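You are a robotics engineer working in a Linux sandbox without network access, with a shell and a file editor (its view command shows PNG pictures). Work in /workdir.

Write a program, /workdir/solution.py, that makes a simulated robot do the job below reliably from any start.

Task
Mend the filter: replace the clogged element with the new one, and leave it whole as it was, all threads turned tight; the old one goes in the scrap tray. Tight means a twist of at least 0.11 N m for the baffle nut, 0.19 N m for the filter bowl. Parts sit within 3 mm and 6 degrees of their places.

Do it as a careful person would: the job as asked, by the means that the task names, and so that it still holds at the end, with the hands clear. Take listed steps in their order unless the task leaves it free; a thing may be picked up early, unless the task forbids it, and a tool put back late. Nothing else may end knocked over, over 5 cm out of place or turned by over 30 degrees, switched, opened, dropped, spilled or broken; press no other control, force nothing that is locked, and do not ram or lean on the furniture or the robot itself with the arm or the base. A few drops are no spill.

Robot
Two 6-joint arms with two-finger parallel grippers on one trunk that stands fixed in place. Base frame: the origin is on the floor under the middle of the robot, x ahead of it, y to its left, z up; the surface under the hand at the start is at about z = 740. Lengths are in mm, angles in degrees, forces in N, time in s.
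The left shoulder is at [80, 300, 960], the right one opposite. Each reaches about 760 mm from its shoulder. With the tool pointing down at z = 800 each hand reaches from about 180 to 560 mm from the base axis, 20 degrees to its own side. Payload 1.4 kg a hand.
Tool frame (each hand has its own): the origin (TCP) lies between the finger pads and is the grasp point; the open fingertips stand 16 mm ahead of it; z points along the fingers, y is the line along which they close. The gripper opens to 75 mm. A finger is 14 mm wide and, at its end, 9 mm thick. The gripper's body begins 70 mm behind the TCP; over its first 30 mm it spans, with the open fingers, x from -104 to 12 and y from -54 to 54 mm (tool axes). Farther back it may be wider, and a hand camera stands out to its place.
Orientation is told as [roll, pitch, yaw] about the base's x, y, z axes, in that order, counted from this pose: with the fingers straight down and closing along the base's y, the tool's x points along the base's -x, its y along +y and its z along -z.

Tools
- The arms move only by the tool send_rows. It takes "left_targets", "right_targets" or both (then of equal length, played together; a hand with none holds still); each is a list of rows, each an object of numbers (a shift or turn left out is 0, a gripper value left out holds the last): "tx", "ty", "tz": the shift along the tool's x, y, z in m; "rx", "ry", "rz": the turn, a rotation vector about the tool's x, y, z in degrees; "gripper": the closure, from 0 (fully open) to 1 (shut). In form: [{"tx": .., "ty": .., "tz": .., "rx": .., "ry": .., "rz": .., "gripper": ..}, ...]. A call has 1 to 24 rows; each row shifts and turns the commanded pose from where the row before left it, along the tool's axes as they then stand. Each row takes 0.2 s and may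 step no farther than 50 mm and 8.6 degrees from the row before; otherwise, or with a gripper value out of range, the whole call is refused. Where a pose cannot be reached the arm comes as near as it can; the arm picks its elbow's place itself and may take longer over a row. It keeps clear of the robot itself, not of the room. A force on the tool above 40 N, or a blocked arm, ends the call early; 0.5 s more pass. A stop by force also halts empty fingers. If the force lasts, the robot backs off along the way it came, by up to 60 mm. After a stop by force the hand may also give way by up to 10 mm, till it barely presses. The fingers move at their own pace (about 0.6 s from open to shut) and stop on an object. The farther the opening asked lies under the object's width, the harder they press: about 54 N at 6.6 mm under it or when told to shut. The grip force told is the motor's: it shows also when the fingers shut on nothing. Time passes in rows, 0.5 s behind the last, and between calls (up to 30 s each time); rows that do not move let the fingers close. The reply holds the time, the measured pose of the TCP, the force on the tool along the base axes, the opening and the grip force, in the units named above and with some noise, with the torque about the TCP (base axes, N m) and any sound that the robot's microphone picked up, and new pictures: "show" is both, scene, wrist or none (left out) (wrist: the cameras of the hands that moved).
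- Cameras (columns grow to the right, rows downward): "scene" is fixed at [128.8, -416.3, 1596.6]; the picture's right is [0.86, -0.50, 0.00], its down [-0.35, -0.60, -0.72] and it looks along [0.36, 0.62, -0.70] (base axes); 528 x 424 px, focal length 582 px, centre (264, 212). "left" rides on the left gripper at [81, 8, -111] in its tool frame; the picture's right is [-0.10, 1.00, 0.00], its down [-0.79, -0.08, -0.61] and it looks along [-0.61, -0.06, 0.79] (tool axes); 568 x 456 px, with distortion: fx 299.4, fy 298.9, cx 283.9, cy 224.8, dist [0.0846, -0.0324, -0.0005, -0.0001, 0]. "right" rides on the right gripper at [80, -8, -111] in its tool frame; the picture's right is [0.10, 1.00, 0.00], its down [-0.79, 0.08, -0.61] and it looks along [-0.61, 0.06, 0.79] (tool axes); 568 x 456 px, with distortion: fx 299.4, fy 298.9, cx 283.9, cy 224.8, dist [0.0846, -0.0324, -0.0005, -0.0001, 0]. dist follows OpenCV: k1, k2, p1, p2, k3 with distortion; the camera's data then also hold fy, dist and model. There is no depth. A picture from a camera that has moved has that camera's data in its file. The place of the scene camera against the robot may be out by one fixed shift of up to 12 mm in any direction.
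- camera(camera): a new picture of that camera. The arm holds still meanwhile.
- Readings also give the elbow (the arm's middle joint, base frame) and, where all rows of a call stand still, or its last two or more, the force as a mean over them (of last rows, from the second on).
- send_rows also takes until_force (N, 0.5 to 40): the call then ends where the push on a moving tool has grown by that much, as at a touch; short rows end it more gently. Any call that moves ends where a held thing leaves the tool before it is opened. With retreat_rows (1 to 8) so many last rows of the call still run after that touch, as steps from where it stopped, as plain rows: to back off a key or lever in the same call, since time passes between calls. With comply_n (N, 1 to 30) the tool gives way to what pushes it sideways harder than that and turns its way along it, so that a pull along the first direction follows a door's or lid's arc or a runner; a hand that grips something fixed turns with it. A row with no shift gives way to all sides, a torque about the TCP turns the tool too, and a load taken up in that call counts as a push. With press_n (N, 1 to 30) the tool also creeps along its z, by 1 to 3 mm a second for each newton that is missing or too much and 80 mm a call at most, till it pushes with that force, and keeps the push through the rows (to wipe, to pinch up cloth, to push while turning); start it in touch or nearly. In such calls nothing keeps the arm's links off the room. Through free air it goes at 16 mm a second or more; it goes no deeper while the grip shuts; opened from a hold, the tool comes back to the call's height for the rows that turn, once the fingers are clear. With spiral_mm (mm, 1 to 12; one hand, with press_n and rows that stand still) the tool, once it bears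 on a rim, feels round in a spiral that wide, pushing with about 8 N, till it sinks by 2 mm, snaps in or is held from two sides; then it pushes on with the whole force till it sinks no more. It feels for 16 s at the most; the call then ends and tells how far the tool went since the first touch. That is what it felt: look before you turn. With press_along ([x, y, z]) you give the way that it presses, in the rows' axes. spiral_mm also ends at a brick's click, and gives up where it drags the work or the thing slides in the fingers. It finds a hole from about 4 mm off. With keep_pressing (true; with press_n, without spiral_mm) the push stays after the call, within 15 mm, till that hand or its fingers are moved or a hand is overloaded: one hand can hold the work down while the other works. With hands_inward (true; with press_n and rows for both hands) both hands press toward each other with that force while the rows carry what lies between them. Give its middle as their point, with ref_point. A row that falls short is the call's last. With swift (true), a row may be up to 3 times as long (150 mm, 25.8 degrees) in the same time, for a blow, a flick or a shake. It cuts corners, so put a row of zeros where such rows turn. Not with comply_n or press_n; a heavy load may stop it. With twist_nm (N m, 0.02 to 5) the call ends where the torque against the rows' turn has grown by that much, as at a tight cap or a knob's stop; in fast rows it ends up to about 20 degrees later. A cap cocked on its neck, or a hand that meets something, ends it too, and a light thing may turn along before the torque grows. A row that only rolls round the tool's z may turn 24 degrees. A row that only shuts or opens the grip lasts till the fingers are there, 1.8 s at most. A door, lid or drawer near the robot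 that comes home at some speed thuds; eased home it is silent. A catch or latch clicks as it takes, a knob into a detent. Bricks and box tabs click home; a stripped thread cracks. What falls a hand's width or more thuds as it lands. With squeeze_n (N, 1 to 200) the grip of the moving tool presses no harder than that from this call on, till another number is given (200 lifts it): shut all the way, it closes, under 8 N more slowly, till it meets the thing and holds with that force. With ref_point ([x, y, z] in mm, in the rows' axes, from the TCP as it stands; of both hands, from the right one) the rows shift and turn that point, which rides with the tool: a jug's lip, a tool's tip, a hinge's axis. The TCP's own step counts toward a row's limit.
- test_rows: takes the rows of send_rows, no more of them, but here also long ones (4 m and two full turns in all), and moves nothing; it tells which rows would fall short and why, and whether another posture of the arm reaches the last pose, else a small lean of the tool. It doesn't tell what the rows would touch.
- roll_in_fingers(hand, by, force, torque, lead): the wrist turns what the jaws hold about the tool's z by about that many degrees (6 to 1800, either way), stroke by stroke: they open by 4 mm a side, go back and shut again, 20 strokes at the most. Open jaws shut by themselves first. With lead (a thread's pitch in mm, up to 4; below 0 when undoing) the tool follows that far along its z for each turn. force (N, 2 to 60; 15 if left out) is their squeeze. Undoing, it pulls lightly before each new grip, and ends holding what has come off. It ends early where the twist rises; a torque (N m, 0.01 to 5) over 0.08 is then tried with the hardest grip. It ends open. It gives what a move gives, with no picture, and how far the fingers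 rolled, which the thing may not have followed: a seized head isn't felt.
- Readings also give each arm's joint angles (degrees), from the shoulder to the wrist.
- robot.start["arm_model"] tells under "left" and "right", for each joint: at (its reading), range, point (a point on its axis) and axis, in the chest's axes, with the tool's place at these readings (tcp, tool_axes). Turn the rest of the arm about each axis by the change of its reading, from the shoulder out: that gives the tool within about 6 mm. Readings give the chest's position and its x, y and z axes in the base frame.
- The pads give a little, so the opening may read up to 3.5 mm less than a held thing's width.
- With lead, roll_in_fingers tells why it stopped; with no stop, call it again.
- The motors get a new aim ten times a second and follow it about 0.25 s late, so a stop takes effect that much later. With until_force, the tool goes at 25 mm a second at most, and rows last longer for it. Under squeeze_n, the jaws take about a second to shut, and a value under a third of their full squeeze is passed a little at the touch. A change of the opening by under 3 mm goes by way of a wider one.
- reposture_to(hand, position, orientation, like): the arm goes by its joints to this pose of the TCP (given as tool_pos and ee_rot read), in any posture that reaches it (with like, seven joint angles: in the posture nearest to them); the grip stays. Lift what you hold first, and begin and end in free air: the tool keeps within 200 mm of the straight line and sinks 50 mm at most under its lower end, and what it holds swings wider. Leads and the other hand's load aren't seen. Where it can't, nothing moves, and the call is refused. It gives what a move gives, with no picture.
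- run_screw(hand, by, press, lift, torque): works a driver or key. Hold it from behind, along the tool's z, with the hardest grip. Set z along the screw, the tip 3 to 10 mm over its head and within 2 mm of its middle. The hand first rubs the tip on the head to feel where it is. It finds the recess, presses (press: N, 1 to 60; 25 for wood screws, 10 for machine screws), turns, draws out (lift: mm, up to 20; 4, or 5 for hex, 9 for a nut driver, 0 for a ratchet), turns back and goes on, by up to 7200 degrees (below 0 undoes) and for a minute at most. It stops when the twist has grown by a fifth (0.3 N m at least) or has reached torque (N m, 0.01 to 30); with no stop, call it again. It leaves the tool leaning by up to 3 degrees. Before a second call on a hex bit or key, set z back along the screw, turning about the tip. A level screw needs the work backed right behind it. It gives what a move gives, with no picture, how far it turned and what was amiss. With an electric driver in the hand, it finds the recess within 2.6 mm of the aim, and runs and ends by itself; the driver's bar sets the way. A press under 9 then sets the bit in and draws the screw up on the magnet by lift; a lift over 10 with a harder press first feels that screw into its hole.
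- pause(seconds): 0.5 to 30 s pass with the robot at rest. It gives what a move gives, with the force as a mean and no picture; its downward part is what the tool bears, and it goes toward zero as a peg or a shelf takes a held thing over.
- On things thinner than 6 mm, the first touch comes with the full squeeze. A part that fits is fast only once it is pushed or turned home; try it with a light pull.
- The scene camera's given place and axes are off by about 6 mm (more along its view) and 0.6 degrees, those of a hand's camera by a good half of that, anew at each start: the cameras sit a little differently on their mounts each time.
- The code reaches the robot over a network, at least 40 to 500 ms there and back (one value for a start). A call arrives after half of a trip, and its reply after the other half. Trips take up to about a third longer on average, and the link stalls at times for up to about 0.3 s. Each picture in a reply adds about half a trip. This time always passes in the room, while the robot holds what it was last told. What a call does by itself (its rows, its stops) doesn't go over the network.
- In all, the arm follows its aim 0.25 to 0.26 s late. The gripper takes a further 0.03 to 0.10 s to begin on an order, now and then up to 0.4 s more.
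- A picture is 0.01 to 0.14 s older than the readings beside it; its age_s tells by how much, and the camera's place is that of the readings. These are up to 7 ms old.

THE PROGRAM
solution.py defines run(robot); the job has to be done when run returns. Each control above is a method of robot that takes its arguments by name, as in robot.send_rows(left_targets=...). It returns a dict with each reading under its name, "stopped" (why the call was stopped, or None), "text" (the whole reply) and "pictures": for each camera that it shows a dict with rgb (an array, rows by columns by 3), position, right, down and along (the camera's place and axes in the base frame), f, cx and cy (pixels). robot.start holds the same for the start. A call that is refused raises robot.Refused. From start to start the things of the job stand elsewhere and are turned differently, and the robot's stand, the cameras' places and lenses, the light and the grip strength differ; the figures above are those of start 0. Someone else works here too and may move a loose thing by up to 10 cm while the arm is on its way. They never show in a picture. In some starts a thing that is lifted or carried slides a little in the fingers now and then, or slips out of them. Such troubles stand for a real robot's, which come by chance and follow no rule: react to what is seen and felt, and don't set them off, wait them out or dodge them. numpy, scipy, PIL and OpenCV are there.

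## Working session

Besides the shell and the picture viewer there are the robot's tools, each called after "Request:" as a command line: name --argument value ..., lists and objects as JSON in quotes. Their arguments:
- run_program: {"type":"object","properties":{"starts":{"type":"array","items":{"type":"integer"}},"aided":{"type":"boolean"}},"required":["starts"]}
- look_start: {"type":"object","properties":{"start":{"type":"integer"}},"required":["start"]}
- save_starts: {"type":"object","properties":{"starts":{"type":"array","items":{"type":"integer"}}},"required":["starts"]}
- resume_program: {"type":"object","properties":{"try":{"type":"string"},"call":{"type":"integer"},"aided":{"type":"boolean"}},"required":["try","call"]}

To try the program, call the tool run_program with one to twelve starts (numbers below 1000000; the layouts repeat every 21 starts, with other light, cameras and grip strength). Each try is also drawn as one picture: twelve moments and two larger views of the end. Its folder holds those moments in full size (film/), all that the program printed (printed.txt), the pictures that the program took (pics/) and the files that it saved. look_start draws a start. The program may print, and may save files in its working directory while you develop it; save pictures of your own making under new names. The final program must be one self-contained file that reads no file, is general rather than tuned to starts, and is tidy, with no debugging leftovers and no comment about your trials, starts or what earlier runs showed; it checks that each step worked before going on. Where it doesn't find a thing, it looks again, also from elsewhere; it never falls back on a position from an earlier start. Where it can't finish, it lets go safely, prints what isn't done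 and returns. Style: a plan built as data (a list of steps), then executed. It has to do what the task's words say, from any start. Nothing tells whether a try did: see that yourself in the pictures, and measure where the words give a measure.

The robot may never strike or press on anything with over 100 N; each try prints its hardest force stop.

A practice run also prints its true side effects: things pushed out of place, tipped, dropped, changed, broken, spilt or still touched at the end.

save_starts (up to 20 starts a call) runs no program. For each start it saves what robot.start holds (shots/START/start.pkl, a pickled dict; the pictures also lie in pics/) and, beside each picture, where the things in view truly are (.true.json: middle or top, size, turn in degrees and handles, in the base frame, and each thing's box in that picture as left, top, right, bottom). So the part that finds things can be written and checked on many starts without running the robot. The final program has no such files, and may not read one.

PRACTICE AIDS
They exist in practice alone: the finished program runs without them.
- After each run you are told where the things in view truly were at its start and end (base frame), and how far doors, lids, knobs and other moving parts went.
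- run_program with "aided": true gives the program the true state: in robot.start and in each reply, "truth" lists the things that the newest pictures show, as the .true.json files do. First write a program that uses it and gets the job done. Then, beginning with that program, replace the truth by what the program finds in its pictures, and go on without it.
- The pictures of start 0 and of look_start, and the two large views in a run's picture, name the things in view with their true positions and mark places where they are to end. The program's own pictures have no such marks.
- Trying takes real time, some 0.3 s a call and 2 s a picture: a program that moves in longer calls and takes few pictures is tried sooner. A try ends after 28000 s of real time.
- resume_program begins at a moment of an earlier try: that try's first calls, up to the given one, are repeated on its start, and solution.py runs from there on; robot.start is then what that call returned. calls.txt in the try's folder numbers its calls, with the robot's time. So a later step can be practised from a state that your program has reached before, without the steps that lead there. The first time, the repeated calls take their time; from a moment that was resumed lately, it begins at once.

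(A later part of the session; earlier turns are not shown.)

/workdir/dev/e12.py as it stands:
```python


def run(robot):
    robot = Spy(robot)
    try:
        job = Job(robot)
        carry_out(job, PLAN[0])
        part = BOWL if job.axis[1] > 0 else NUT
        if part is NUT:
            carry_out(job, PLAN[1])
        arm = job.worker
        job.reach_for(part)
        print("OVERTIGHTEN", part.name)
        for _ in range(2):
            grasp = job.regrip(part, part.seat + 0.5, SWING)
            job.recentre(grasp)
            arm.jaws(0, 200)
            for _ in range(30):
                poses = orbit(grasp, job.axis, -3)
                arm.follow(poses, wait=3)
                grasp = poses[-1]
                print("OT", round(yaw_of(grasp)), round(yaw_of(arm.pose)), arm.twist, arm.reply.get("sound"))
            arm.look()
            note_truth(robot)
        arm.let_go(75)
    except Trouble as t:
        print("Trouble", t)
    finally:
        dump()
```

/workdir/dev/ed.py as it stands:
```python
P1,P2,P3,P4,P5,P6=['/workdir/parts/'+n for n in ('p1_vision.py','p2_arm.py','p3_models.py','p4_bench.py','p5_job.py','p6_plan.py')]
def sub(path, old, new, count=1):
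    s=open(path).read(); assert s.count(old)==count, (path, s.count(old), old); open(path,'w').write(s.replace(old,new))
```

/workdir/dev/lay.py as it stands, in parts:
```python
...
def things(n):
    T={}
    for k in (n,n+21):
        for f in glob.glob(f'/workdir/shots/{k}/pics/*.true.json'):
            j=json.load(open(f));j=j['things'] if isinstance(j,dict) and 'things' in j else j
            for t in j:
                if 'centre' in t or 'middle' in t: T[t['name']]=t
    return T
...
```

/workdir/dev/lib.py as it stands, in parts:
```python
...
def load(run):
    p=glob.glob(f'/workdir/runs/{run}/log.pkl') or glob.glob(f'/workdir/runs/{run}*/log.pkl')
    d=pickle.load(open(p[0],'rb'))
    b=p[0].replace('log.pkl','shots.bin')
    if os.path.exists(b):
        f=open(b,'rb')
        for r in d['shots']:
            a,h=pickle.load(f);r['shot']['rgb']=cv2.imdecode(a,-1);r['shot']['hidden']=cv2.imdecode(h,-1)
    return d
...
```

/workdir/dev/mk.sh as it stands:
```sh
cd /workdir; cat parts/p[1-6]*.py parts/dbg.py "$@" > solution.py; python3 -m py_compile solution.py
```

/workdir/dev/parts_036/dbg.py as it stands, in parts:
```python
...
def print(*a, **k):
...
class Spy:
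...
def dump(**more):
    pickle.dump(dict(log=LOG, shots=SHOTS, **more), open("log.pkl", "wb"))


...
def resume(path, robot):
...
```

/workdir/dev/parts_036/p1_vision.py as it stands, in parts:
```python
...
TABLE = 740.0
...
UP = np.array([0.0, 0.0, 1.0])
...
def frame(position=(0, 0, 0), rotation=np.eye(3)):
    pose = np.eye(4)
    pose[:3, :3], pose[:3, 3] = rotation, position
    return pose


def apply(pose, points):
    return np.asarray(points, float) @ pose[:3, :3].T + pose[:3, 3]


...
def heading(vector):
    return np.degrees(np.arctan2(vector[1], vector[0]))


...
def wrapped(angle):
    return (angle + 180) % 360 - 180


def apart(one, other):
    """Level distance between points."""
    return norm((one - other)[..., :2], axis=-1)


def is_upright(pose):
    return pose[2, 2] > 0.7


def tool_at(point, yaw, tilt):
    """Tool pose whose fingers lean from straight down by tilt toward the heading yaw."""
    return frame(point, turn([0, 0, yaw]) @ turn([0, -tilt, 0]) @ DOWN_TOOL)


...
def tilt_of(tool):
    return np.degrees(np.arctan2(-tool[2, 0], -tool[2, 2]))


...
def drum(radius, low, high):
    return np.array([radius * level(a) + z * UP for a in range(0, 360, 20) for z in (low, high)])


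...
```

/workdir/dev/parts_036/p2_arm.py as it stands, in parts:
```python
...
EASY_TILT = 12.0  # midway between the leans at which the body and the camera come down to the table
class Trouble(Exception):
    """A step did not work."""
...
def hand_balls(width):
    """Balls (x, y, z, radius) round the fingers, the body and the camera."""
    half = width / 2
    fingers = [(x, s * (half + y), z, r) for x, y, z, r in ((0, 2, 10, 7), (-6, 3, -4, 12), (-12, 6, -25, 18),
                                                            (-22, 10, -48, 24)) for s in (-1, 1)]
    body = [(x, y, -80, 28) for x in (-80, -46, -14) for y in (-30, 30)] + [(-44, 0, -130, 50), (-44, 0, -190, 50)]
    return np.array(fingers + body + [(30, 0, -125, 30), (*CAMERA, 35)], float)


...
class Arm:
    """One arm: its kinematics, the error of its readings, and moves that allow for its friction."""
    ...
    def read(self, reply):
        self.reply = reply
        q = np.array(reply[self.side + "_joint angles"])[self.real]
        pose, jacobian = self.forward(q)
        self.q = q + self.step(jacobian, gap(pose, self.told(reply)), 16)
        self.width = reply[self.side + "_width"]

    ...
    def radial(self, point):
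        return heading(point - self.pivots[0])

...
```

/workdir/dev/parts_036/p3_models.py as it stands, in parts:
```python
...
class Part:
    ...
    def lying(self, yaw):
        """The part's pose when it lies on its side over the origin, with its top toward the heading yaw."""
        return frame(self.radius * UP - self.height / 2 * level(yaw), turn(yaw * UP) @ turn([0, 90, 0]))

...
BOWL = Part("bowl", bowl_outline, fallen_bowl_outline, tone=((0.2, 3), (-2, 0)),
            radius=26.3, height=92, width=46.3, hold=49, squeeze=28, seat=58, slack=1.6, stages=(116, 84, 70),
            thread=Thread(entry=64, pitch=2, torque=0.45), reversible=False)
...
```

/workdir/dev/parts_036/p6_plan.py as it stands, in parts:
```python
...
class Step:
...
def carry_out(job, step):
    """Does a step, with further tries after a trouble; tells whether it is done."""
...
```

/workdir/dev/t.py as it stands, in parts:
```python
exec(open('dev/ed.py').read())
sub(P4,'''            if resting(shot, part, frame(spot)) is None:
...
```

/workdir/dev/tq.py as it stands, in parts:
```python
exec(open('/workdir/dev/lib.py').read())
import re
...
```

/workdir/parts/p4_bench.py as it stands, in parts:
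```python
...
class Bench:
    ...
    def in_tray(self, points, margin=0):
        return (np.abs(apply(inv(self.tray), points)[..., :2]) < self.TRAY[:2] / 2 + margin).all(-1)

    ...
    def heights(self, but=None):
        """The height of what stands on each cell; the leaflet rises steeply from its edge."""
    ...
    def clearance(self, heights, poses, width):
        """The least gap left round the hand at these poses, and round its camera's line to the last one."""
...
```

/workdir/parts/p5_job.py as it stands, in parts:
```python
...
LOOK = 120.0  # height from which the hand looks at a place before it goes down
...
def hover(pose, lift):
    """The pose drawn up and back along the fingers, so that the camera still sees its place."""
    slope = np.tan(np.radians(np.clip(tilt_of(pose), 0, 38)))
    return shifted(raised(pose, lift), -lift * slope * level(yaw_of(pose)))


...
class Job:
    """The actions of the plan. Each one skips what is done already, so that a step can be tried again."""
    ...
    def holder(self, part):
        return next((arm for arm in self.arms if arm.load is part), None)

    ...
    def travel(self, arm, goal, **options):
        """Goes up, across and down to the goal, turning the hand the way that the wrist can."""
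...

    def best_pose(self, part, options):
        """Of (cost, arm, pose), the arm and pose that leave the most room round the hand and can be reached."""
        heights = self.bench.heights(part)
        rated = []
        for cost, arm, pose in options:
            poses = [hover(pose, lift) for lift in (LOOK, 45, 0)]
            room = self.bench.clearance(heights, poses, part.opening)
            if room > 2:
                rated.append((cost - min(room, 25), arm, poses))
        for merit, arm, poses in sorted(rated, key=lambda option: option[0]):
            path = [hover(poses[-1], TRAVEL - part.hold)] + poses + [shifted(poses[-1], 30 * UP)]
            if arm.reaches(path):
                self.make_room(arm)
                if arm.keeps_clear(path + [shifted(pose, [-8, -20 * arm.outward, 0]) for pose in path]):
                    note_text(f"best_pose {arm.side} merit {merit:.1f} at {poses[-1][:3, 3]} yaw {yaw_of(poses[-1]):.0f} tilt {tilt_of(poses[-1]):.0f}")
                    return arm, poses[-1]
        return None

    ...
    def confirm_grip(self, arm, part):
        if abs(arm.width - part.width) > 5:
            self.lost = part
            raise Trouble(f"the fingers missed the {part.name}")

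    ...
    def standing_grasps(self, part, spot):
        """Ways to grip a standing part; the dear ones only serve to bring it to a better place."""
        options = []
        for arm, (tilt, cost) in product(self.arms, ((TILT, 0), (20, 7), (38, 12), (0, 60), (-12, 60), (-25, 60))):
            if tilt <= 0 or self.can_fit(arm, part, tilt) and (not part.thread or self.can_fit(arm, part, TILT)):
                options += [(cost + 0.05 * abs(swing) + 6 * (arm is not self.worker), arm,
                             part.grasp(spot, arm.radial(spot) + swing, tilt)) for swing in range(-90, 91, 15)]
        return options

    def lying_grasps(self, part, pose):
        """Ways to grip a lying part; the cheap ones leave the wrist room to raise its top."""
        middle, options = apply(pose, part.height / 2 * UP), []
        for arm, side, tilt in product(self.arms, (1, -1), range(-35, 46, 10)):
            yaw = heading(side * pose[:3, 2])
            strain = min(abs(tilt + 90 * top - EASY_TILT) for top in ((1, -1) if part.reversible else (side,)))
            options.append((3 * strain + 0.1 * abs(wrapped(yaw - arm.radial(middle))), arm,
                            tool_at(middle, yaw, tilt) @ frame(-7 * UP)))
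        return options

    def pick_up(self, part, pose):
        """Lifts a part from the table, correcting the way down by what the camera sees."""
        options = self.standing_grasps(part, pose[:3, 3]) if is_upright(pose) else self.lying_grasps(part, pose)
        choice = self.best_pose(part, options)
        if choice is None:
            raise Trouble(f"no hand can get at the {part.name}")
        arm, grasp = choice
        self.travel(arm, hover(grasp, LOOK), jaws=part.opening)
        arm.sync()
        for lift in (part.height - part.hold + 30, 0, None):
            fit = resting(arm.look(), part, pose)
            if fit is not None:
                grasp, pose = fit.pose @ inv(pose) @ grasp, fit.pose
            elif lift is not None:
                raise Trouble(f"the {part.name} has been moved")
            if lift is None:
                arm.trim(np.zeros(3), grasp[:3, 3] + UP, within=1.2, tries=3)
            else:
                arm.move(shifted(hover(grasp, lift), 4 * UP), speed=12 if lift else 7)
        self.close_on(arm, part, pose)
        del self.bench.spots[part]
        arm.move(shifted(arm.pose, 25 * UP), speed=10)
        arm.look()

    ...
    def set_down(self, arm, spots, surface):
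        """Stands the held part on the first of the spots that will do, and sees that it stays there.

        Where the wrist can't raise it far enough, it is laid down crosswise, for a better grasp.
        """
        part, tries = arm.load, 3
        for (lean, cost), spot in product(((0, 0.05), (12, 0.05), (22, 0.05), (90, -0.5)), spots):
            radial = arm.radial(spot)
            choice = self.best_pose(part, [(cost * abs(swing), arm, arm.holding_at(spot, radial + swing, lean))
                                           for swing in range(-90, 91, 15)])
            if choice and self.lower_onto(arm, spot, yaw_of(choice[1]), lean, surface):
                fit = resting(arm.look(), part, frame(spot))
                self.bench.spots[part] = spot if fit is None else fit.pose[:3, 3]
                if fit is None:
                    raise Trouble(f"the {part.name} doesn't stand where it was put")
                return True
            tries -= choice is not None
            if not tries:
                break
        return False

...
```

```bash
cd /workdir && cp -r parts dev/parts_037 && cat dev/ed.py && python3 - <<'EOF'
exec(open('dev/ed.py').read())
sub(P5,'''    def best_pose(self, part, options):
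        """Of (cost, arm, pose), the arm and pose that leave the most room round the hand and can be reached."""
''','''    def best_pose(self, part, options, width):
        """Of (cost, arm, pose), the arm and pose that leave the most room round the hand and can be reached."""
''')
sub(P5,'room = self.bench.clearance(heights, poses, part.opening)','room = self.bench.clearance(heights, poses, width)')
sub(P5,'''        middle, options = apply(pose, part.height / 2 * UP), []
        for arm, side, tilt in product(self.arms, (1, -1), range(-35, 46, 10)):
            yaw = heading(side * pose[:3, 2])
            strain = min(abs(tilt + 90 * top - EASY_TILT) for top in ((1, -1) if part.reversible else (side,)))
            options.append((3 * strain + 0.1 * abs(wrapped(yaw - arm.radial(middle))), arm,
                            tool_at(middle, yaw, tilt) @ frame(-7 * UP)))
        return options
''','''        options = []
        for arm, side, tilt, share in product(self.arms, (1, -1), range(-35, 46, 10), (0.4, 0.5, 0.65)):
            point, yaw = apply(pose, share * part.height * UP), heading(side * pose[:3, 2])
            strain = min(abs(tilt + 90 * top - EASY_TILT) for top in ((1, -1) if part.reversible else (side,)))
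            options.append((3 * strain + 0.1 * abs(wrapped(yaw - arm.radial(point))) + 25 * (share != 0.5), arm,
                            tool_at(point, yaw, tilt) @ frame(-7 * UP)))
        return options

    def choose_grasp(self, part, pose):
        """The arm, its pose and its opening; in a tight place the fingers open less and pass closer to things."""
        options = self.standing_grasps(part, pose[:3, 3]) if is_upright(pose) else self.lying_grasps(part, pose)
        for opening, closer in ((part.opening, 0), (part.width + 16, 0), (part.width + 14, 6)):
            choice = self.best_pose(part, options, opening - 2 * closer)
            if choice:
                return *choice, opening
        raise Trouble(f"no hand can get at the {part.name}")
''')
sub(P5,'''        options = self.standing_grasps(part, pose[:3, 3]) if is_upright(pose) else self.lying_grasps(part, pose)
        choice = self.best_pose(part, options)
        if choice is None:
            raise Trouble(f"no hand can get at the {part.name}")
        arm, grasp = choice
        self.travel(arm, hover(grasp, LOOK), jaws=part.opening)
''','''        arm, grasp, opening = self.choose_grasp(part, pose)
        self.travel(arm, hover(grasp, LOOK), jaws=opening)
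''')
sub(P5,'''                                           for swing in range(-90, 91, 15)])
''','''                                           for swing in range(-90, 91, 15)], part.opening)
''')
EOF
cat > dev/o5.py <<'EOF'
exec(open('/workdir/dev/lib.py').read())
import time
Arm.keeps_clear=lambda s,p:True
Job.make_room=lambda s,a:None
for run in ('037_start65','037_start70'):
    cps=sorted(glob.glob(f'/workdir/runs/{run}/cp_2_fetch_*.pkl'))
    job=resume(cps[0].replace('/workdir/runs/',''),None)
    b=job.bench
    spot,ax={'037_start65':((445.4,297.8),(0.58,0.82)),'037_start70':((430.3,225.1),(0.35,-0.94))}[run]
    pose=frame([*spot,TABLE])@BOWL.lying(heading(ax))
    t=time.time()
    arm,g,o=job.choose_grasp(BOWL,pose);print(run,arm.side,o,apply(inv(pose),g[:3,3]),time.time()-t, cps)
EOF
python3 dev/o5.py; grep -n CHECKPOINT runs/037_start65/debug.txt runs/037_start70/debug.txt
```

```text
P1,P2,P3,P4,P5,P6=['/workdir/parts/'+n for n in ('p1_vision.py','p2_arm.py','p3_models.py','p4_bench.py','p5_job.py','p6_plan.py')]
def sub(path, old, new, count=1):
    s=open(path).read(); assert s.count(old)==count, (path, s.count(old), old); open(path,'w').write(s.replace(old,new))
    best_pose left merit 397.0 at [437.23 286.25 771.25] yaw 55 tilt 45
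037_start65 left 62.3 [-4.95 -0.   31.85] 3.24468731880188 ['/workdir/runs/037_start65/cp_2_fetch_68.pkl', '/workdir/runs/037_start65/cp_2_fetch_73.pkl', '/workdir/runs/037_start65/cp_2_fetch_78.pkl', '/workdir/runs/037_start65/cp_2_fetch_83.pkl', '/workdir/runs/037_start65/cp_2_fetch_88.pkl']
    best_pose left merit 277.5 at [426.88 234.29 773.27] yaw -70 tilt 5
037_start70 left 62.3 [-6.97  0.   36.19] 2.7111093997955322 ['/workdir/runs/037_start70/cp_2_fetch_72.pkl', '/workdir/runs/037_start70/cp_2_fetch_77.pkl', '/workdir/runs/037_start70/cp_2_fetch_82.pkl', '/workdir/runs/037_start70/cp_2_fetch_87.pkl', '/workdir/runs/037_start70/cp_2_fetch_92.pkl']
runs/037_start65/debug.txt:3:CHECKPOINT 0_get_ready call 0
runs/037_start65/debug.txt:13:CHECKPOINT 0_find_filter call 8
runs/037_start65/debug.txt:33:CHECKPOINT 0_map_bench call 10
runs/037_start65/debug.txt:48:CHECKPOINT 0_choose_worker call 16
runs/037_start65/debug.txt:50:CHECKPOINT 1_take_off call 16
runs/037_start65/debug.txt:102:CHECKPOINT 2_fetch call 57
runs/037_start65/debug.txt:104:CHECKPOINT 2_drop call 57
runs/037_start65/debug.txt:126:CHECKPOINT 2_fetch_68 call 68
runs/037_start65/debug.txt:143:CHECKPOINT 2_fetch_73 call 73
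runs/037_start65/debug.txt:161:CHECKPOINT 2_fetch_78 call 78
runs/037_start65/debug.txt:180:CHECKPOINT 2_fetch_83 call 83
runs/037_start65/debug.txt:197:CHECKPOINT 2_fetch_88 call 88
runs/037_start65/debug.txt:213:CHECKPOINT 99_recover call 90
runs/037_start65/debug.txt:217:CHECKPOINT 99_finish call 93
runs/037_start70/debug.txt:3:CHECKPOINT 0_get_ready call 0
runs/037_start70/debug.txt:13:CHECKPOINT 0_find_filter call 8
runs/037_start70/debug.txt:36:CHECKPOINT 0_map_bench call 10
runs/037_start70/debug.txt:51:CHECKPOINT 0_choose_worker call 16
runs/037_start70/debug.txt:53:CHECKPOINT 1_take_off call 16
runs/037_start70/debug.txt:109:CHECKPOINT 2_fetch call 61
runs/037_start70/debug.txt:111:CHECKPOINT 2_drop call 61
runs/037_start70/debug.txt:136:CHECKPOINT 2_fetch_72 call 72
runs/037_start70/debug.txt:154:CHECKPOINT 2_fetch_77 call 77
runs/037_start70/debug.txt:169:CHECKPOINT 2_fetch_82 call 82
runs/037_start70/debug.txt:189:CHECKPOINT 2_fetch_87 call 87
runs/037_start70/debug.txt:209:CHECKPOINT 2_fetch_92 call 92
runs/037_start70/debug.txt:225:CHECKPOINT 99_recover call 94
runs/037_start70/debug.txt:229:CHECKPOINT 99_finish call 97
```

```bash
cd /workdir && cat dev/steps.py; cat dev/res.sh; head -5 runs/037_start65/calls.txt; sed -n 66,72p runs/037_start65/calls.txt | cut -c1-200
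```

```text
def setup(robot):
    S = restore("008*/cp_nut_off.pkl", robot)
    a, place = S["a"], S["place"]
    class F: start = pickle.load(open("/workdir/shots/3/start.pkl", "rb"))
    job = Job(F)
    a.real = job.arms[1].real
    job.robot = job.arms[1].robot = robot
    job.arms[0] = job.worker = job.active = a
    a.load, a.grip = NUT, inv(tool_at(18 * UP, 0, 30))
    b = job.bench
    b.filter, b.fitted, b.spots = place, [CLOGGED], {BOWL: np.array([282., -49, 740])}
    a.sync()
    return job, a


STEPS = [("map_bench",), ("set_aside", NUT), ("take_off", CLOGGED), ("scrap", CLOGGED), ("fetch", ELEMENT), ("put_on", ELEMENT), ("leave_seated", ELEMENT),
         ("fetch", NUT), ("put_on", NUT), ("run_down", NUT), ("tighten", NUT), ("leave_seated", NUT),
         ("fetch", BOWL), ("put_on", BOWL), ("run_down", BOWL), ("tighten", BOWL), ("leave_seated", BOWL)]


def go(robot, job, first):
    for i, (name, *args) in enumerate(STEPS):
        if i >= first:
            checkpoint(f"{i}", robot, job)
            print("=====", i, name, [x.name for x in args])
            getattr(job, name)(*args)
    job.rest(job.active)


# res.sh rundir checkpoint : make a program that resumes at a checkpoint
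cd /workdir; cat > dev/e12.py <<EE


def run(robot):
    robot = Spy(robot)
    try:
        job = resume("$1/cp_$2.pkl", robot)
        first, name = "$2".split("_", 1)
        first = int(first)
        step = PLAN[first]
        k = next(i for i, a in enumerate(step.actions) if name.startswith(a.__name__))
        try:
            for action in step.actions[k:]:
                note_action(job, step, action)
                action(job, *step.parts)
        except Trouble as t:
            print("Trouble", t)
            job.recover(); job.trace()
            first -= 1
        for step in PLAN[first + 1:${3:-99}]:
            if not carry_out(job, step):
                print("FAILED", step.name)
                break
    finally:
        dump()
EE
sh dev/mk.sh $4 dev/e12.py; grep "CHECKPOINT $2 " runs/$1/debug.txt
1 0.9 s reposture_to
2 2.9 s send_rows
3 5.8 s send_rows
4 6.1 s camera
5 7.3 s reposture_to
66 186.9 s camera
67 190.8 s send_rows
68 191.1 s camera
69 199.2 s send_rows
70 199.5 s camera
71 208.0 s pause
72 209.0 s reposture_to
```

```bash
cd /workdir && python3 - <<'EOF'
exec(open('dev/ed.py').read())
sub(P5,'''        if abs(arm.width - part.width) > 5:
''','''        if not part.width - 5 < arm.width < 2 * part.radius + 5:
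''')
EOF
cat > dev/e15.py <<'EOF'


def run(robot):
    robot = Spy(robot)
    try:
        job = resume(CP, robot)
        job.lost = None
        def report(job, part):
            arm = job.holder(part)
            print(f"The {part.name} is back in the hand: {None if arm is None else (inv(arm.grip)[:3, 3], round(tilt_of(inv(arm.grip))))}")
        print("The result", carry_out(job, Step("get", (Job.fetch, report, Job.set_aside), (BOWL,))))
    finally:
        dump()
EOF
echo 'CP = "037_start65/cp_2_fetch_68.pkl"' > dev/cp.py; sh dev/mk.sh dev/cp.py dev/e15.py
```

```text
(no output)
```

Request:
resume_program --try "037_start65" --call 68 --aided true

```text
start 65: the program ran to its end; ended at 407 s after 97 calls; force stops 0; side effects: none; picture: runs/038_start65/film.png
truly, at the start (base frame, mm): element middle [556.0, -30.0, 756.0], turned -156.0 degrees; baffle nut middle [498.0, 120.0, 842.0], turned -90.0 degrees; filter bowl middle [498.0, 120.0, 844.0], turned -90.0 degrees; clogged element middle [498.0, 120.0, 820.0], turned -90.0 degrees; scrap tray top [528.0, 320.0, 744.0], turned -90.0 degrees; scrap tray middle [528.0, 320.0, 757.0], turned -90.0 degrees; feed cylinder middle [498.0, -533.0, 754.0], turned -90.0 degrees; light sensor middle [652.0, -555.0, 761.0], turned -90.0 degrees; pusher middle [588.0, -597.0, 752.0], turned -90.0 degrees
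truly, at the end (base frame, mm): element middle [556.0, -30.0, 756.0], turned -156.0 degrees; baffle nut middle [498.0, 120.0, 842.0], turned -90.0 degrees; filter bowl middle [371.0, 2.0, 786.0], turned -143.0 degrees; clogged element middle [498.0, 120.0, 820.0], turned -90.0 degrees; scrap tray middle [524.0, 325.0, 757.0], turned -89.0 degrees; feed cylinder middle [498.0, -533.0, 754.0], turned -90.0 degrees
Trouble at 'get': the left arm stopped: stopped in row 5 (left hand): the held thing left the tool; the commanded pose is now the measured one.
Trouble at 'get': the bowl doesn't stand where it was put.
The bowl is back in the hand: (array([-0.97, -0.01, 49.7 ]), 29)
The result True
```

```bash
cd /workdir && cut -c1-230 runs/038_start65/debug.txt | head -90
```

```text
===== get 99_fetch t = 190.8 wall 17:48:13 cpu 1 MB 82
CHECKPOINT 99_fetch call 68
  69 t=189.4 l p=[344.96 299.3  987.47] lead=[-0.14  0.38 -0.74  0.49 -0.56 -0.23] F=[-1.2, -0.2, -1.3] T=[0.02, -0.01, 0.04] w=74.9 g=0.0  
  fit#0 locate x=[ 0.54  0.8  -0.67 -0.07  0.04 -0.06] share=0.98 n=108 merit=0.94
  fit#0 near x=[ 1.32 -1.64 -1.35 -0.17 -0.3   0.  ] share=0.97 n=62 merit=0.88
  fit#0 near x=[ 0.21 -1.67 -0.95 -3.51  3.67 -0.47] share=0.88 n=44 merit=0.80
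  fit#0 near x=[  8.62   0.66   3.84   0.23   0.09 -15.25] share=0.53 n=33 merit=0.41
  fit#0 near x=[16.21  4.95  5.08  4.59 -0.39 17.34] share=0.53 n=33 merit=0.44
  fit#0 near x=[36.23 38.72  3.48  0.42  0.46  4.52] share=0.56 n=35 merit=0.40
  fit#0 near x=[-3.61  6.08 -5.42 -3.07  4.19 12.82] share=0.73 n=38 merit=0.67
  fit#0 near x=[41.1  12.43 18.32  1.69  5.12 -6.38] share=0.65 n=40 merit=0.36
  fit#0 near x=[  8.44 -10.    -5.63  -4.08   3.15 -16.65] share=0.73 n=38 merit=0.65
  fit#0 near x=[ 38.14  18.16  11.42  -0.97  12.43 -19.26] share=0.53 n=33 merit=0.29
  fit#0 near x=[  6.21  30.35 -11.07   2.16  -2.28  -1.98] share=0.59 n=23 merit=0.38
  fit#0 near x=[ 26.66   2.09   9.45   0.66   0.1  -24.25] share=0.54 n=27 merit=0.40
  fit#0 near x=[39.71  4.   12.32  9.05  4.45 24.06] share=0.68 n=34 merit=0.44
    found bowl at [392.46 343.79 739.05] axis [0.73 0.69 0.  ]
    every row is in reach
    best_pose left merit 153.1 at [394.61 345.82 771.69] yaw 43 tilt -25
  72 t=204.3 l p=[392.06 345.63 888.54] lead=[-0.3   1.04  0.33 -0.41 -0.66  0.57] F=[0.5, -0.1, 0.9] T=[0.03, 0.02, -0.02] w=74.9 g=0.0  
  73 t=205.4 l p=[391.67 345.37 888.3 ] lead=[-0.08  0.02 -0.08  0.01 -0.1   0.01] F=[-0.2, 0.1, 0.6] T=[0.0, 0.0, 0.01] w=74.9 g=0.1  
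  fit#1 near x=[-2.1   0.19  1.84 -2.35  2.45  0.83] share=1.00 n=50 merit=0.74
  75 t=208.1 l p=[390.73 346.05 848.49] lead=[-0.3   1.24 -1.35  1.03 -0.8  -0.71] F=[-2.3, -0.6, 0.3] T=[-0.01, -0.02, 0.01] w=74.9 g=0.2  
  fit#2 near x=[-0.44  2.17 -9.59 -2.71  2.72  1.48] share=0.90 n=45 merit=0.77
  77 t=212.4 l p=[390.87 349.34 779.44] lead=[-0.14  2.62 -0.63 -0.96 -0.27 -0.05] F=[-3.7, -1.1, 5.4] T=[0.22, -0.45, 0.08] w=74.8 g=0.1  
  fit#3 near x=[-1.27 -0.7   7.19 -2.78  2.74 -0.94] share=0.86 n=43 merit=0.79
  79 t=215.7 l p=[392.13 348.3  780.53] lead=[-0.01  0.04  0.15 -0.07  0.53  0.21] F=[-0.3, -0.5, -0.7] T=[-0.01, -0.03, -0.01] w=45.8 g=24.9  
  80 t=218.5 l p=[392.24 346.51 806.76] lead=[-0.12 -1.21 -0.79  0.4   0.4   0.01] F=[0.0, 0.7, 1.1] T=[0.01, -0.03, 0.01] w=16.4 g=1.4 stopped in row 5 (left hand): the held thing left the tool; the commanded pose is now the meas
Trouble at 'get': the left arm stopped: stopped in row 5 (left hand): the held thing left the tool; the commanded pose is now the measured one.
  82 t=221.3 l p=[392.35 346.55 808.28] lead=[-0.01  0.01  0.01 -0.    0.01 -0.01] F=[0.0, 0.1, 0.3] T=[0.03, 0.03, -0.02] w=0.1 g=0.0  
  83 t=223.1 l p=[392.45 346.35 808.39] lead=[ 0.01  0.01 -0.01  0.01  0.09  0.  ] F=[-0.1, -0.5, 0.0] T=[-0.01, -0.02, -0.04] w=54.4 g=0.0  
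  84 t=228.2 l p=[455.75 136.28 919.73] lead=[ 0.15  0.53  0.31 -0.99 -0.41 -0.6 ] F=[0.3, -0.2, -0.1] T=[0.02, 0.05, 0.01] w=74.6 g=0.2  
  fit#4 locate x=[-1.76  0.08  1.11 -0.08  0.22  0.09] share=0.97 n=88 merit=0.93
  86 t=232.8 l p=[293.95 333.03 990.25] lead=[-0.12 -0.32 -0.64  0.72 -0.53 -0.64] F=[0.0, 0.0, -1.3] T=[0.02, -0.03, 0.03] w=74.6 g=0.0  
  fit#5 locate x=[ 1.04  1.12 -0.64  0.09 -0.02 -0.04] share=1.00 n=109 merit=0.94
  fit#5 near x=[ 0.56  0.56  0.14  0.34 -0.79 -0.  ] share=0.92 n=54 merit=0.85
  fit#5 near x=[-1.06 14.4  -1.59  1.16  5.27 -5.54] share=0.56 n=28 merit=0.43
  fit#5 near x=[ 1.71 -0.32 -1.3  -3.27  4.16 10.56] share=0.88 n=44 merit=0.81
  fit#5 near x=[ -0.6   -2.58  -1.68  -4.14   2.61 -25.46] share=0.88 n=44 merit=0.80
  fit#5 near x=[-1.47 -1.33  4.05 -1.78 -2.39 -1.39] share=0.55 n=34 merit=0.48
  fit#5 near x=[-4.45  8.42 -6.65 -2.62  4.02 18.1 ] share=0.65 n=40 merit=0.57
  fit#5 near x=[  6.45  -5.87  -6.21  -3.47   3.04 -10.42] share=0.61 n=38 merit=0.57
  fit#5 near x=[-16.37 -46.54  -8.61  -1.3    0.89 -20.36] share=0.65 n=40 merit=0.42
  fit#5 near x=[11.73 -3.39  3.84 -0.61  0.16  1.74] share=0.54 n=19 merit=0.46
  fit#5 near x=[-12.25   3.42  -6.18   0.86   0.43  24.09] share=0.55 n=26 merit=0.43
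  fit#5 near x=[-15.67  -4.02  -6.43   3.69   5.01   9.62] share=0.54 n=27 merit=0.40
    found bowl at [396.41 344.72 738.7 ] axis [0.72 0.69 0.  ]
===== get 99_fetch t = 232.8 wall 17:49:29 cpu 22 MB 134
CHECKPOINT 99_fetch_87 call 87
  88 t=243.8 l p=[296.18 332.59 986.47] lead=[ 0.36  0.37 -0.99  0.59 -0.38 -0.17] F=[-0.9, 0.3, -1.9] T=[0.0, -0.02, 0.01] w=74.6 g=0.1  
  fit#6 locate x=[ 0.58  1.27 -0.11 -0.   -0.1   0.15] share=1.00 n=111 merit=0.95
  fit#6 near x=[-0.34 -0.36 -0.11  0.   -0.53  0.  ] share=0.98 n=60 merit=0.88
  fit#6 near x=[ 3.65 -1.87 -1.39 -3.48  4.41  9.95] share=0.88 n=44 merit=0.83
  fit#6 near x=[ -1.64  -1.19  -2.19  -4.29   2.75 -25.06] share=0.88 n=44 merit=0.81
  fit#6 near x=[ -7.05 -16.     1.25   0.38   3.47   0.47] share=0.52 n=32 merit=0.39
  fit#6 near x=[-3.01  6.61 -6.31 -2.84  4.32 18.02] share=0.61 n=38 merit=0.57
  fit#6 near x=[ 4.05 -3.77 -6.   -3.74  3.32 -9.48] share=0.61 n=38 merit=0.57
  fit#6 near x=[-15.49 -44.67  -8.23  -1.82   1.25 -19.81] share=0.63 n=39 merit=0.42
  fit#6 near x=[15.48 -1.92  2.76 -2.23  0.51  8.37] share=0.53 n=19 merit=0.46
  fit#6 near x=[ 5.43  2.99 -0.32  1.06  0.53 23.71] share=0.64 n=30 merit=0.60
    found bowl at [396.92 344.47 738.61] axis [0.72 0.69 0.  ]
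    every row is in reach
    best_pose left merit 153.3 at [399.06 346.51 771.26] yaw 44 tilt -25
  91 t=257.5 l p=[396.48 346.23 888.54] lead=[-0.33  0.96  0.53 -0.66 -0.66  0.69] F=[-0.3, 0.7, 1.0] T=[0.01, 0.02, -0.02] w=74.6 g=0.0  
  92 t=258.5 l p=[396.53 345.96 888.62] lead=[-0.08  0.02  0.   -0.   -0.07  0.01] F=[0.1, 0.2, -0.1] T=[0.0, 0.0, 0.0] w=74.6 g=0.0  
  fit#7 near x=[-1.16  3.03 -0.18 -2.54  2.61  1.48] share=0.86 n=43 merit=0.75
  94 t=261.2 l p=[395.83 350.23 846.21] lead=[-0.3   1.18 -1.2   0.89 -0.87 -0.7 ] F=[-1.7, -1.0, -0.4] T=[0.05, -0.03, -0.01] w=74.6 g=0.0  
  fit#8 near x=[-0.    0.15 -4.32 -2.01  2.03 -0.39] share=0.78 n=39 merit=0.74
  96 t=265.3 l p=[401.66 350.96 775.03] lead=[-0.2   2.12 -0.79  1.   -0.36 -0.43] F=[-1.3, -0.2, 2.2] T=[0.13, -0.21, 0.05] w=74.6 g=0.0  
  fit#9 near x=[-0.58  1.08  7.71 -0.39  0.39  1.28] share=0.74 n=37 merit=0.68
  98 t=267.1 l p=[400.86 351.28 775.02] lead=[-0.01  2.16  0.23  1.78  1.35 -0.01] F=[-0.2, 0.0, 3.6] T=[0.1, -0.28, 0.02] w=74.6 g=0.2  
  99 t=268.4 l p=[400.59 351.26 775.01] lead=[-0.05  2.37 -0.01  2.75  2.07 -0.01] F=[-0.8, -0.7, 4.4] T=[0.05, -0.28, 0.0] w=74.8 g=1.0  
  100 t=271.1 l p=[404.43 348.06 776.29] lead=[-0.1   0.13  0.12  0.4   1.34  0.2 ] F=[0.4, -1.1, 0.8] T=[0.02, -0.11, -0.08] w=45.9 g=25.8  
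  101 t=273.0 l p=[405.02 347.09 796.88] lead=[-0.09 -1.59 -1.23  1.61  0.21 -0.02] F=[-0.6, 0.1, -2.1] T=[0.01, -0.01, 0.01] w=45.9 g=26.6  
  fit#10 near x=[-1.33 -7.49 -0.31  1.74  1.28 -0.  ] share=0.75 n=42 merit=0.46
    every row is in reach
    best_pose left merit -19.3 at [386.94 -12.74 798.02] yaw -44 tilt 55
  104 t=287.8 l p=[316.25  56.31 909.02] lead=[ 0.25  0.47  0.78 -1.99 -0.67 -0.71] F=[0.2, -0.5, 0.9] T=[0.03, 0.03, 0.05] w=46.2 g=27.1  
  fit#11 near x=[ 0.42 -0.38  0.28 -0.36 -1.62 -0.  ] share=0.70 n=39 merit=0.63
  106 t=290.7 l p=[347.8   24.13 847.96] lead=[-0.45  0.72 -1.06 -2.41 -0.91 -0.66] F=[-1.8, 1.3, -0.2] T=[0.02, 0.04, 0.02] w=46.2 g=26.2  
  fit#12 near x=[-0.02  0.19  0.    0.13 -0.05 -0.  ] share=0.70 n=39 merit=0.64
  108 t=293.6 l p=[379.26  -6.05 799.88] lead=[-0.32  1.   -0.76 -2.19 -0.75 -0.85] F=[-1.1, 1.7, 1.3] T=[0.05, 0.05, 0.04] w=46.2 g=25.9  
  109 t=295.6 l p=[390.1  -16.72 798.21] lead=[-0.37  1.44 -0.59 -0.11 -0.75 -0.25] F=[-2.3, 1.1, 3.2] T=[0.1, 0.1, 0.08] w=46.1 g=24.8  
  110 t=297.2 l p=[390.31 -16.82 798.75] lead=[ 0.    0.07  0.    0.01 -0.02 -0.03] F=[-0.1, -0.4, -0.9] T=[0.02, 0.0, 0.05] w=74.5 g=0.0  
  111 t=299.9 l p=[346.88  26.53 880.34] lead=[ 0.39 -1.14  0.56  1.55  0.84  0.27] F=[1.3, -0.9, -1.3] T=[-0.01, -0.04, -0.04] w=74.5 g=0.0  
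Trouble at 'get': the bowl doesn't stand where it was put.
  114 t=303.3 l p=[346.29  27.35 879.12] lead=[ 0.07 -0.04  0.04 -0.02  0.09  0.02] F=[0.3, -0.1, -0.2] T=[0.01, 0.0, 0.02] w=74.5 g=0.1  
  115 t=304.8 l p=[346.29  27.35 879.12] lead=[0. 0. 0. 0. 0. 0.] F=[-0.5, 0.3, 0.3] T=[-0.02, -0.04, -0.01] w=74.5 g=0.1  
===== get 99_fetch t = 304.8 wall 17:51:14 cpu 42 MB 134
CHECKPOINT 99_fetch_115 call 115
```

View /workdir/runs/038_start65/film.png

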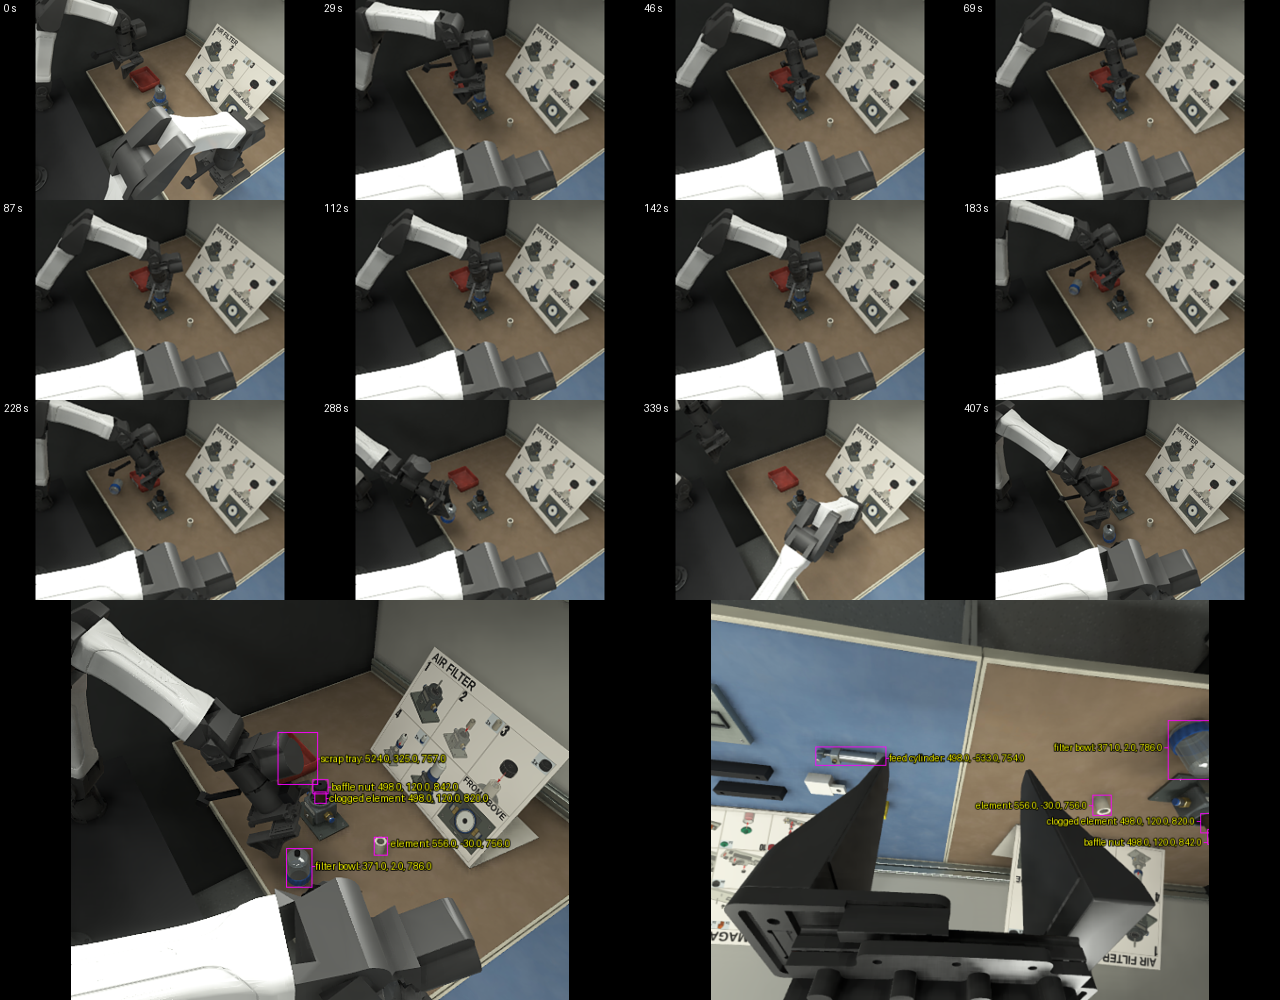

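```bash
cd /workdir && cat dev/pp.py; ls runs/038_start65/pics | grep png | head -20; python3 dev/pp.py 038_start65 69 104 3
```

```text
import sys,glob,cv2,numpy as np,json
run,a,b=sys.argv[1],int(sys.argv[2]),int(sys.argv[3]);n=int(sys.argv[4]) if len(sys.argv)>4 else 4
ims=[]
for f in sorted(glob.glob(f'/workdir/runs/{run}/pics/*.png')):
    k=int(f.split('/')[-1].split('_')[0])
    if a<=k<=b and 'scene' not in f:
        im=cv2.imread(f);im=(255*(im/255)**.7).astype(np.uint8);im=cv2.resize(im,None,fx=.62,fy=.62,interpolation=cv2.INTER_AREA)
        cv2.putText(im,f.split('/')[-1][:-4]+' '+str(np.round(json.load(open(f[:-3]+'json'))['position'])),(3,14),0,.45,(0,255,255),1);ims.append(im)
ims+=[np.zeros_like(ims[0])]*(-len(ims)%n)
cv2.imwrite('/workdir/dev/z.png',np.vstack([np.hstack(ims[i:i+n]) for i in range(0,len(ims),n)]))
094_left.png
096_left.png
101_left.png
103_left.png
106_left.png
114_left.png
116_left.png
119_left.png
124_left.png
126_left.png
128_left.png
134_left.png
138_left.png
140_left.png
145_left.png
151_left.png
157_right.png
159_right.png
161_right.png
165_right.png
```

View /workdir/dev/z.png

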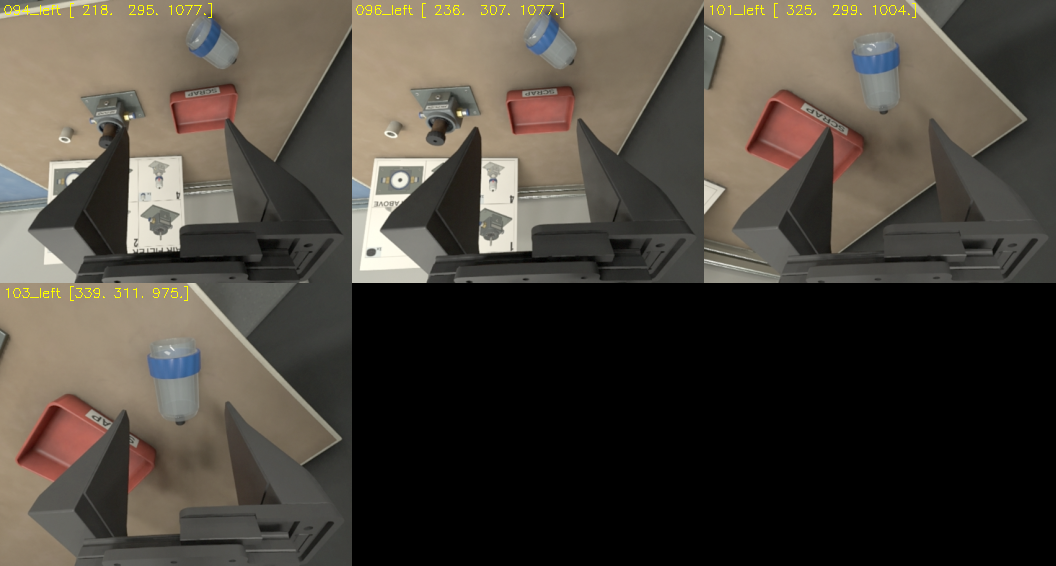

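```bash
cd /workdir && python3 - <<'EOF'
exec(open('dev/ed.py').read())
sub(P2,'''    half = width / 2
    fingers = [(x, s * (half + y), z, r) for x, y, z, r in ((0, 2, 10, 7), (-6, 3, -4, 12), (-12, 6, -25, 18),
                                                            (-22, 10, -48, 24)) for s in (-1, 1)]
''','''    finger = (0, 2, 10, 7), (-6, 3, -4, 12), (-12, 6, -25, 18), (-22, 10, -48, 24), (-60, 4, -50, 22)
    fingers = [(x, s * (width / 2 + y), z, r) for x, y, z, r in finger for s in (-1, 1)]
''')
EOF
nproc; ls runs | grep 034; ls runs/034_start42 | grep cp_
cat > dev/cov.py <<'EOF'
exec(open('/workdir/dev/lib.py').read())
import time, multiprocessing as mp
Arm.keeps_clear=lambda s,p:True
Job.make_room=lambda s,a:None
note_text=lambda t:None
def one(a):
    run,name,lying,seed=a
    rng=np.random.default_rng(seed)
    job=resume(run+'/cp_4_fetch.pkl',None);b=job.bench
    part=globals()[name]
    b.spots={}
    H=b.heights(part)
    while True:
        spot=job.axis+[rng.uniform(-300,130),rng.uniform(-330,300),0]
        yaw=rng.uniform(0,360)
        pose=frame(spot)@(part.lying(yaw) if lying else np.eye(4))
        pts=apply(pose,np.concatenate([drum(part.radius,z*part.height,z*part.height) for z in np.linspace(0,1,5)]))
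        occupied=b.cells[(H>0)|b.in_tray(b.cells)]
        d=apart(pts[:,None],occupied).min()
        if 4<d<45 and b.bare[tuple(np.round((spot[:2]-[0,-650])/5).astype(int))]: break
    try:
        arm,g,o=job.choose_grasp(part,pose); r=0 if o==part.opening else 1 if o==part.width+16 else 2
    except Trouble: r=3
    return run,name,lying,spot,yaw,d,r
if __name__=='__main__':
    runs=sys.argv[1:]
    jobs=[(r,n,l,s+1000*i) for i,r in enumerate(runs) for n,l in (('BOWL',0),('BOWL',1),('NUT',0),('ELEMENT',0),('ELEMENT',1)) for s in range(20)]
    with mp.Pool(4) as p: R=p.map(one,jobs,1)
    pickle.dump(R,open('/workdir/dev/cov.pkl','wb'))
    for k in sorted({(r[1],r[2]) for r in R}):
        print(k,np.bincount([r[6] for r in R if (r[1],r[2])==k],minlength=4))
        for r in R:
            if (r[1],r[2])==k and r[6]==3: print('    ',r[0],np.round(r[3][:2]),round(r[4]),'gap',round(r[5]))
EOF
for r in runs/034_*; do echo $r $(grep -m1 "TRUTH.*baffle" $r/debug.txt | cut -c1-80); done
```

```text
2
034_start24
034_start29
034_start36
034_start37
034_start38
034_start39
034_start40
034_start41
034_start42
034_start45
034_start46
034_start53
cp_0_choose_worker.pkl
cp_0_find_filter.pkl
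cp_0_get_ready.pkl
cp_0_map_bench.pkl
cp_1_set_aside.pkl
cp_1_take_off.pkl
cp_2_set_aside.pkl
cp_2_take_off.pkl
cp_3_fetch.pkl
cp_3_scrap.pkl
cp_3_take_off.pkl
cp_4_fetch.pkl
cp_4_leave_seated.pkl
cp_4_put_on.pkl
cp_4_take_off_misfit.pkl
cp_5_fetch.pkl
cp_5_leave_seated.pkl
cp_5_put_on.pkl
cp_5_run_down.pkl
cp_5_take_off_misfit.pkl
cp_5_tighten.pkl
cp_6_fetch.pkl
cp_6_leave_seated.pkl
cp_6_put_on.pkl
cp_6_run_down.pkl
cp_6_take_off_misfit.pkl
cp_6_tighten.pkl
cp_7_finish.pkl
runs/034_start24 TRUTH element [437.0, -55.0, 820.0] y-52.0 t0 [804.0, 836.0] | baffle nut [400
runs/034_start29 TRUTH element [437.0, -55.0, 820.0] y167.0 t0 [804.0, 836.0] | baffle nut [398
runs/034_start36 TRUTH element [436.0, -55.0, 820.0] y-40.0 t0 [804.0, 836.0] | baffle nut [395
runs/034_start37 TRUTH element [437.0, -56.0, 820.0] y37.0 t0 [804.0, 836.0] | baffle nut [398.
runs/034_start38 TRUTH element [498.0, 70.0, 820.0] y13.0 t0 [804.0, 836.0] | baffle nut [448.0
runs/034_start39 TRUTH element [437.0, -56.0, 820.0] y98.0 t0 [804.0, 836.0] | baffle nut [405.
runs/034_start40 TRUTH element [437.0, -55.0, 820.0] y148.0 t0 [804.0, 836.0] | baffle nut [395
runs/034_start41 TRUTH element [498.0, 20.0, 820.0] y3.0 t0 [804.0, 836.0] | baffle nut [451.0,
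runs/034_start42 TRUTH element [498.0, 121.0, 820.0] y23.0 t0 [804.0, 836.0] | baffle nut [445.
runs/034_start45 TRUTH element [437.0, -55.0, 820.0] y-52.0 t0 [804.0, 836.0] | baffle nut [401
runs/034_start46 TRUTH element [497.0, 120.0, 820.0] y45.0 t0 [804.0, 836.0] | baffle nut [447.
runs/034_start53 TRUTH element [437.0, -55.0, 820.0] y-79.0 t0 [804.0, 836.0] | baffle nut [399
```

```bash
cd /workdir && sed -i 's/mp.Pool(4)/mp.Pool(2)/' dev/cov.py && time OMP_NUM_THREADS=1 timeout 560 python3 dev/cov.py 034_start42 034_start41 034_start24
```

```text
real	9m20.029s
user	0m0.927s
sys	0m0.225s
```

```bash
cd /workdir && pkill -f cov.py; cat > dev/o5.py <<'EOF'
import sys
src=open('/workdir/dev/cov.py').read().split("if __name__")[0]
exec(src)
import cProfile,pstats
t=time.time()
cProfile.run("print(one(('034_start42','NUT',0,1)))",'/tmp/prof')
print(time.time()-t)
pstats.Stats('/tmp/prof').sort_stats('cumtime').print_stats(12)
EOF
OMP_NUM_THREADS=1 timeout 200 python3 dev/o5.py | cut -c1-150
```

```text
('034_start42', 'NUT', 0, array([420.9 , 387.16, 740.  ]), 51.897460579068145, np.float64(38.25683364781211), 0)
3.0518338680267334
Mon Dec 21 18:05:21 2026    /tmp/prof

         342070 function calls (342052 primitive calls) in 3.044 seconds

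   Ordered by: cumulative time
   List reduced from 226 to 12 due to restriction <12>

   ncalls  tottime  percall  cumtime  percall filename:lineno(function)
        1    0.000    0.000    3.044    3.044 {built-in method builtins.exec}
        1    0.000    0.000    3.043    3.043 <string>:1(<module>)
        1    0.002    0.002    3.042    3.042 <string>:6(one)
        1    0.000    0.000    2.621    2.621 /workdir/parts/p5_job.py:223(choose_grasp)
        1    0.004    0.004    1.529    1.529 /workdir/parts/p5_job.py:73(best_pose)
      117    0.239    0.002    1.256    0.011 /workdir/parts/p4_bench.py:152(clearance)
      237    0.364    0.002    1.246    0.005 /workdir/parts/p1_vision.py:65(apart)
       23    0.001    0.000    1.105    0.048 /workdir/parts/p2_arm.py:129(reaches)
      147    0.027    0.000    1.104    0.008 /workdir/parts/p2_arm.py:118(joints)
        1    0.001    0.001    1.092    1.092 /workdir/parts/p5_job.py:204(standing_grasps)
        9    0.000    0.000    1.079    0.120 /workdir/parts/p5_job.py:185(can_fit)
```

```bash
cd /workdir && python3 - <<'EOF'
s=open('dev/cov.py').read().split("if __name__")[0]
s+='''if __name__=='__main__':
    for i,r in enumerate(sys.argv[1:]):
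        for n,l in (('BOWL',0),('BOWL',1),('NUT',0),('ELEMENT',0),('ELEMENT',1)):
            for s in range(16):
                t=time.time();x=one((r,n,l,s+1000*i+100*l+len(n)*37))
                _print(x[0],x[1],x[2],np.round(x[3][:2]),round(x[4]),'gap',round(x[5]),'res',x[6],'%.0fs'%(time.time()-t),flush=True)
'''
open('dev/cov.py','w').write(s)
EOF
export OMP_NUM_THREADS=1 OPENBLAS_NUM_THREADS=1
(timeout 560 python3 dev/cov.py 034_start42 > /tmp/c1.txt 2>&1 &) ; timeout 560 python3 dev/cov.py 034_start24 > /tmp/c2.txt 2>&1; cat /tmp/c1.txt /tmp/c2.txt | awk '{print $2,$3,$(NF-1)}' | sort | uniq -c; grep -h "res 3" /tmp/c1.txt /tmp/c2.txt
```

```text
     32 BOWL 0 0
     29 BOWL 1 0
      3 BOWL 1 3
     28 ELEMENT 0 0
      4 ELEMENT 0 3
     21 ELEMENT 1 0
      1 ELEMENT 1 1
      1 ELEMENT 1 2
      4 ELEMENT 1 3
     26 NUT 0 0
      6 NUT 0 3
034_start42 BOWL 1 [586. 148.] 273 gap 17 res 3 12s
034_start42 BOWL 1 [613.  59.] 152 gap 20 res 3 13s
034_start42 BOWL 1 [617.  43.] 56 gap 18 res 3 12s
034_start42 NUT 0 [ 577. -112.] 217 gap 38 res 3 15s
034_start42 NUT 0 [ 621. -126.] 317 gap 8 res 3 9s
034_start42 NUT 0 [ 595. -107.] 17 gap 19 res 3 14s
034_start42 NUT 0 [ 622. -134.] 37 gap 15 res 3 10s
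034_start42 ELEMENT 0 [601. 224.] 252 gap 11 res 3 11s
034_start42 ELEMENT 0 [562. 160.] 320 gap 10 res 3 10s
034_start42 ELEMENT 1 [621.  71.] 337 gap 31 res 3 10s
034_start42 ELEMENT 1 [544.  27.] 115 gap 16 res 3 9s
034_start24 NUT 0 [503. -75.] 140 gap 7 res 3 11s
034_start24 NUT 0 [182. -83.] 64 gap 6 res 3 17s
034_start24 ELEMENT 0 [ 185. -140.] 251 gap 13 res 3 17s
034_start24 ELEMENT 0 [ 453. -334.] 239 gap 10 res 3 13s
034_start24 ELEMENT 1 [363. -43.] 65 gap 8 res 3 5s
034_start24 ELEMENT 1 [549. -23.] 310 gap 17 res 3 5s
```

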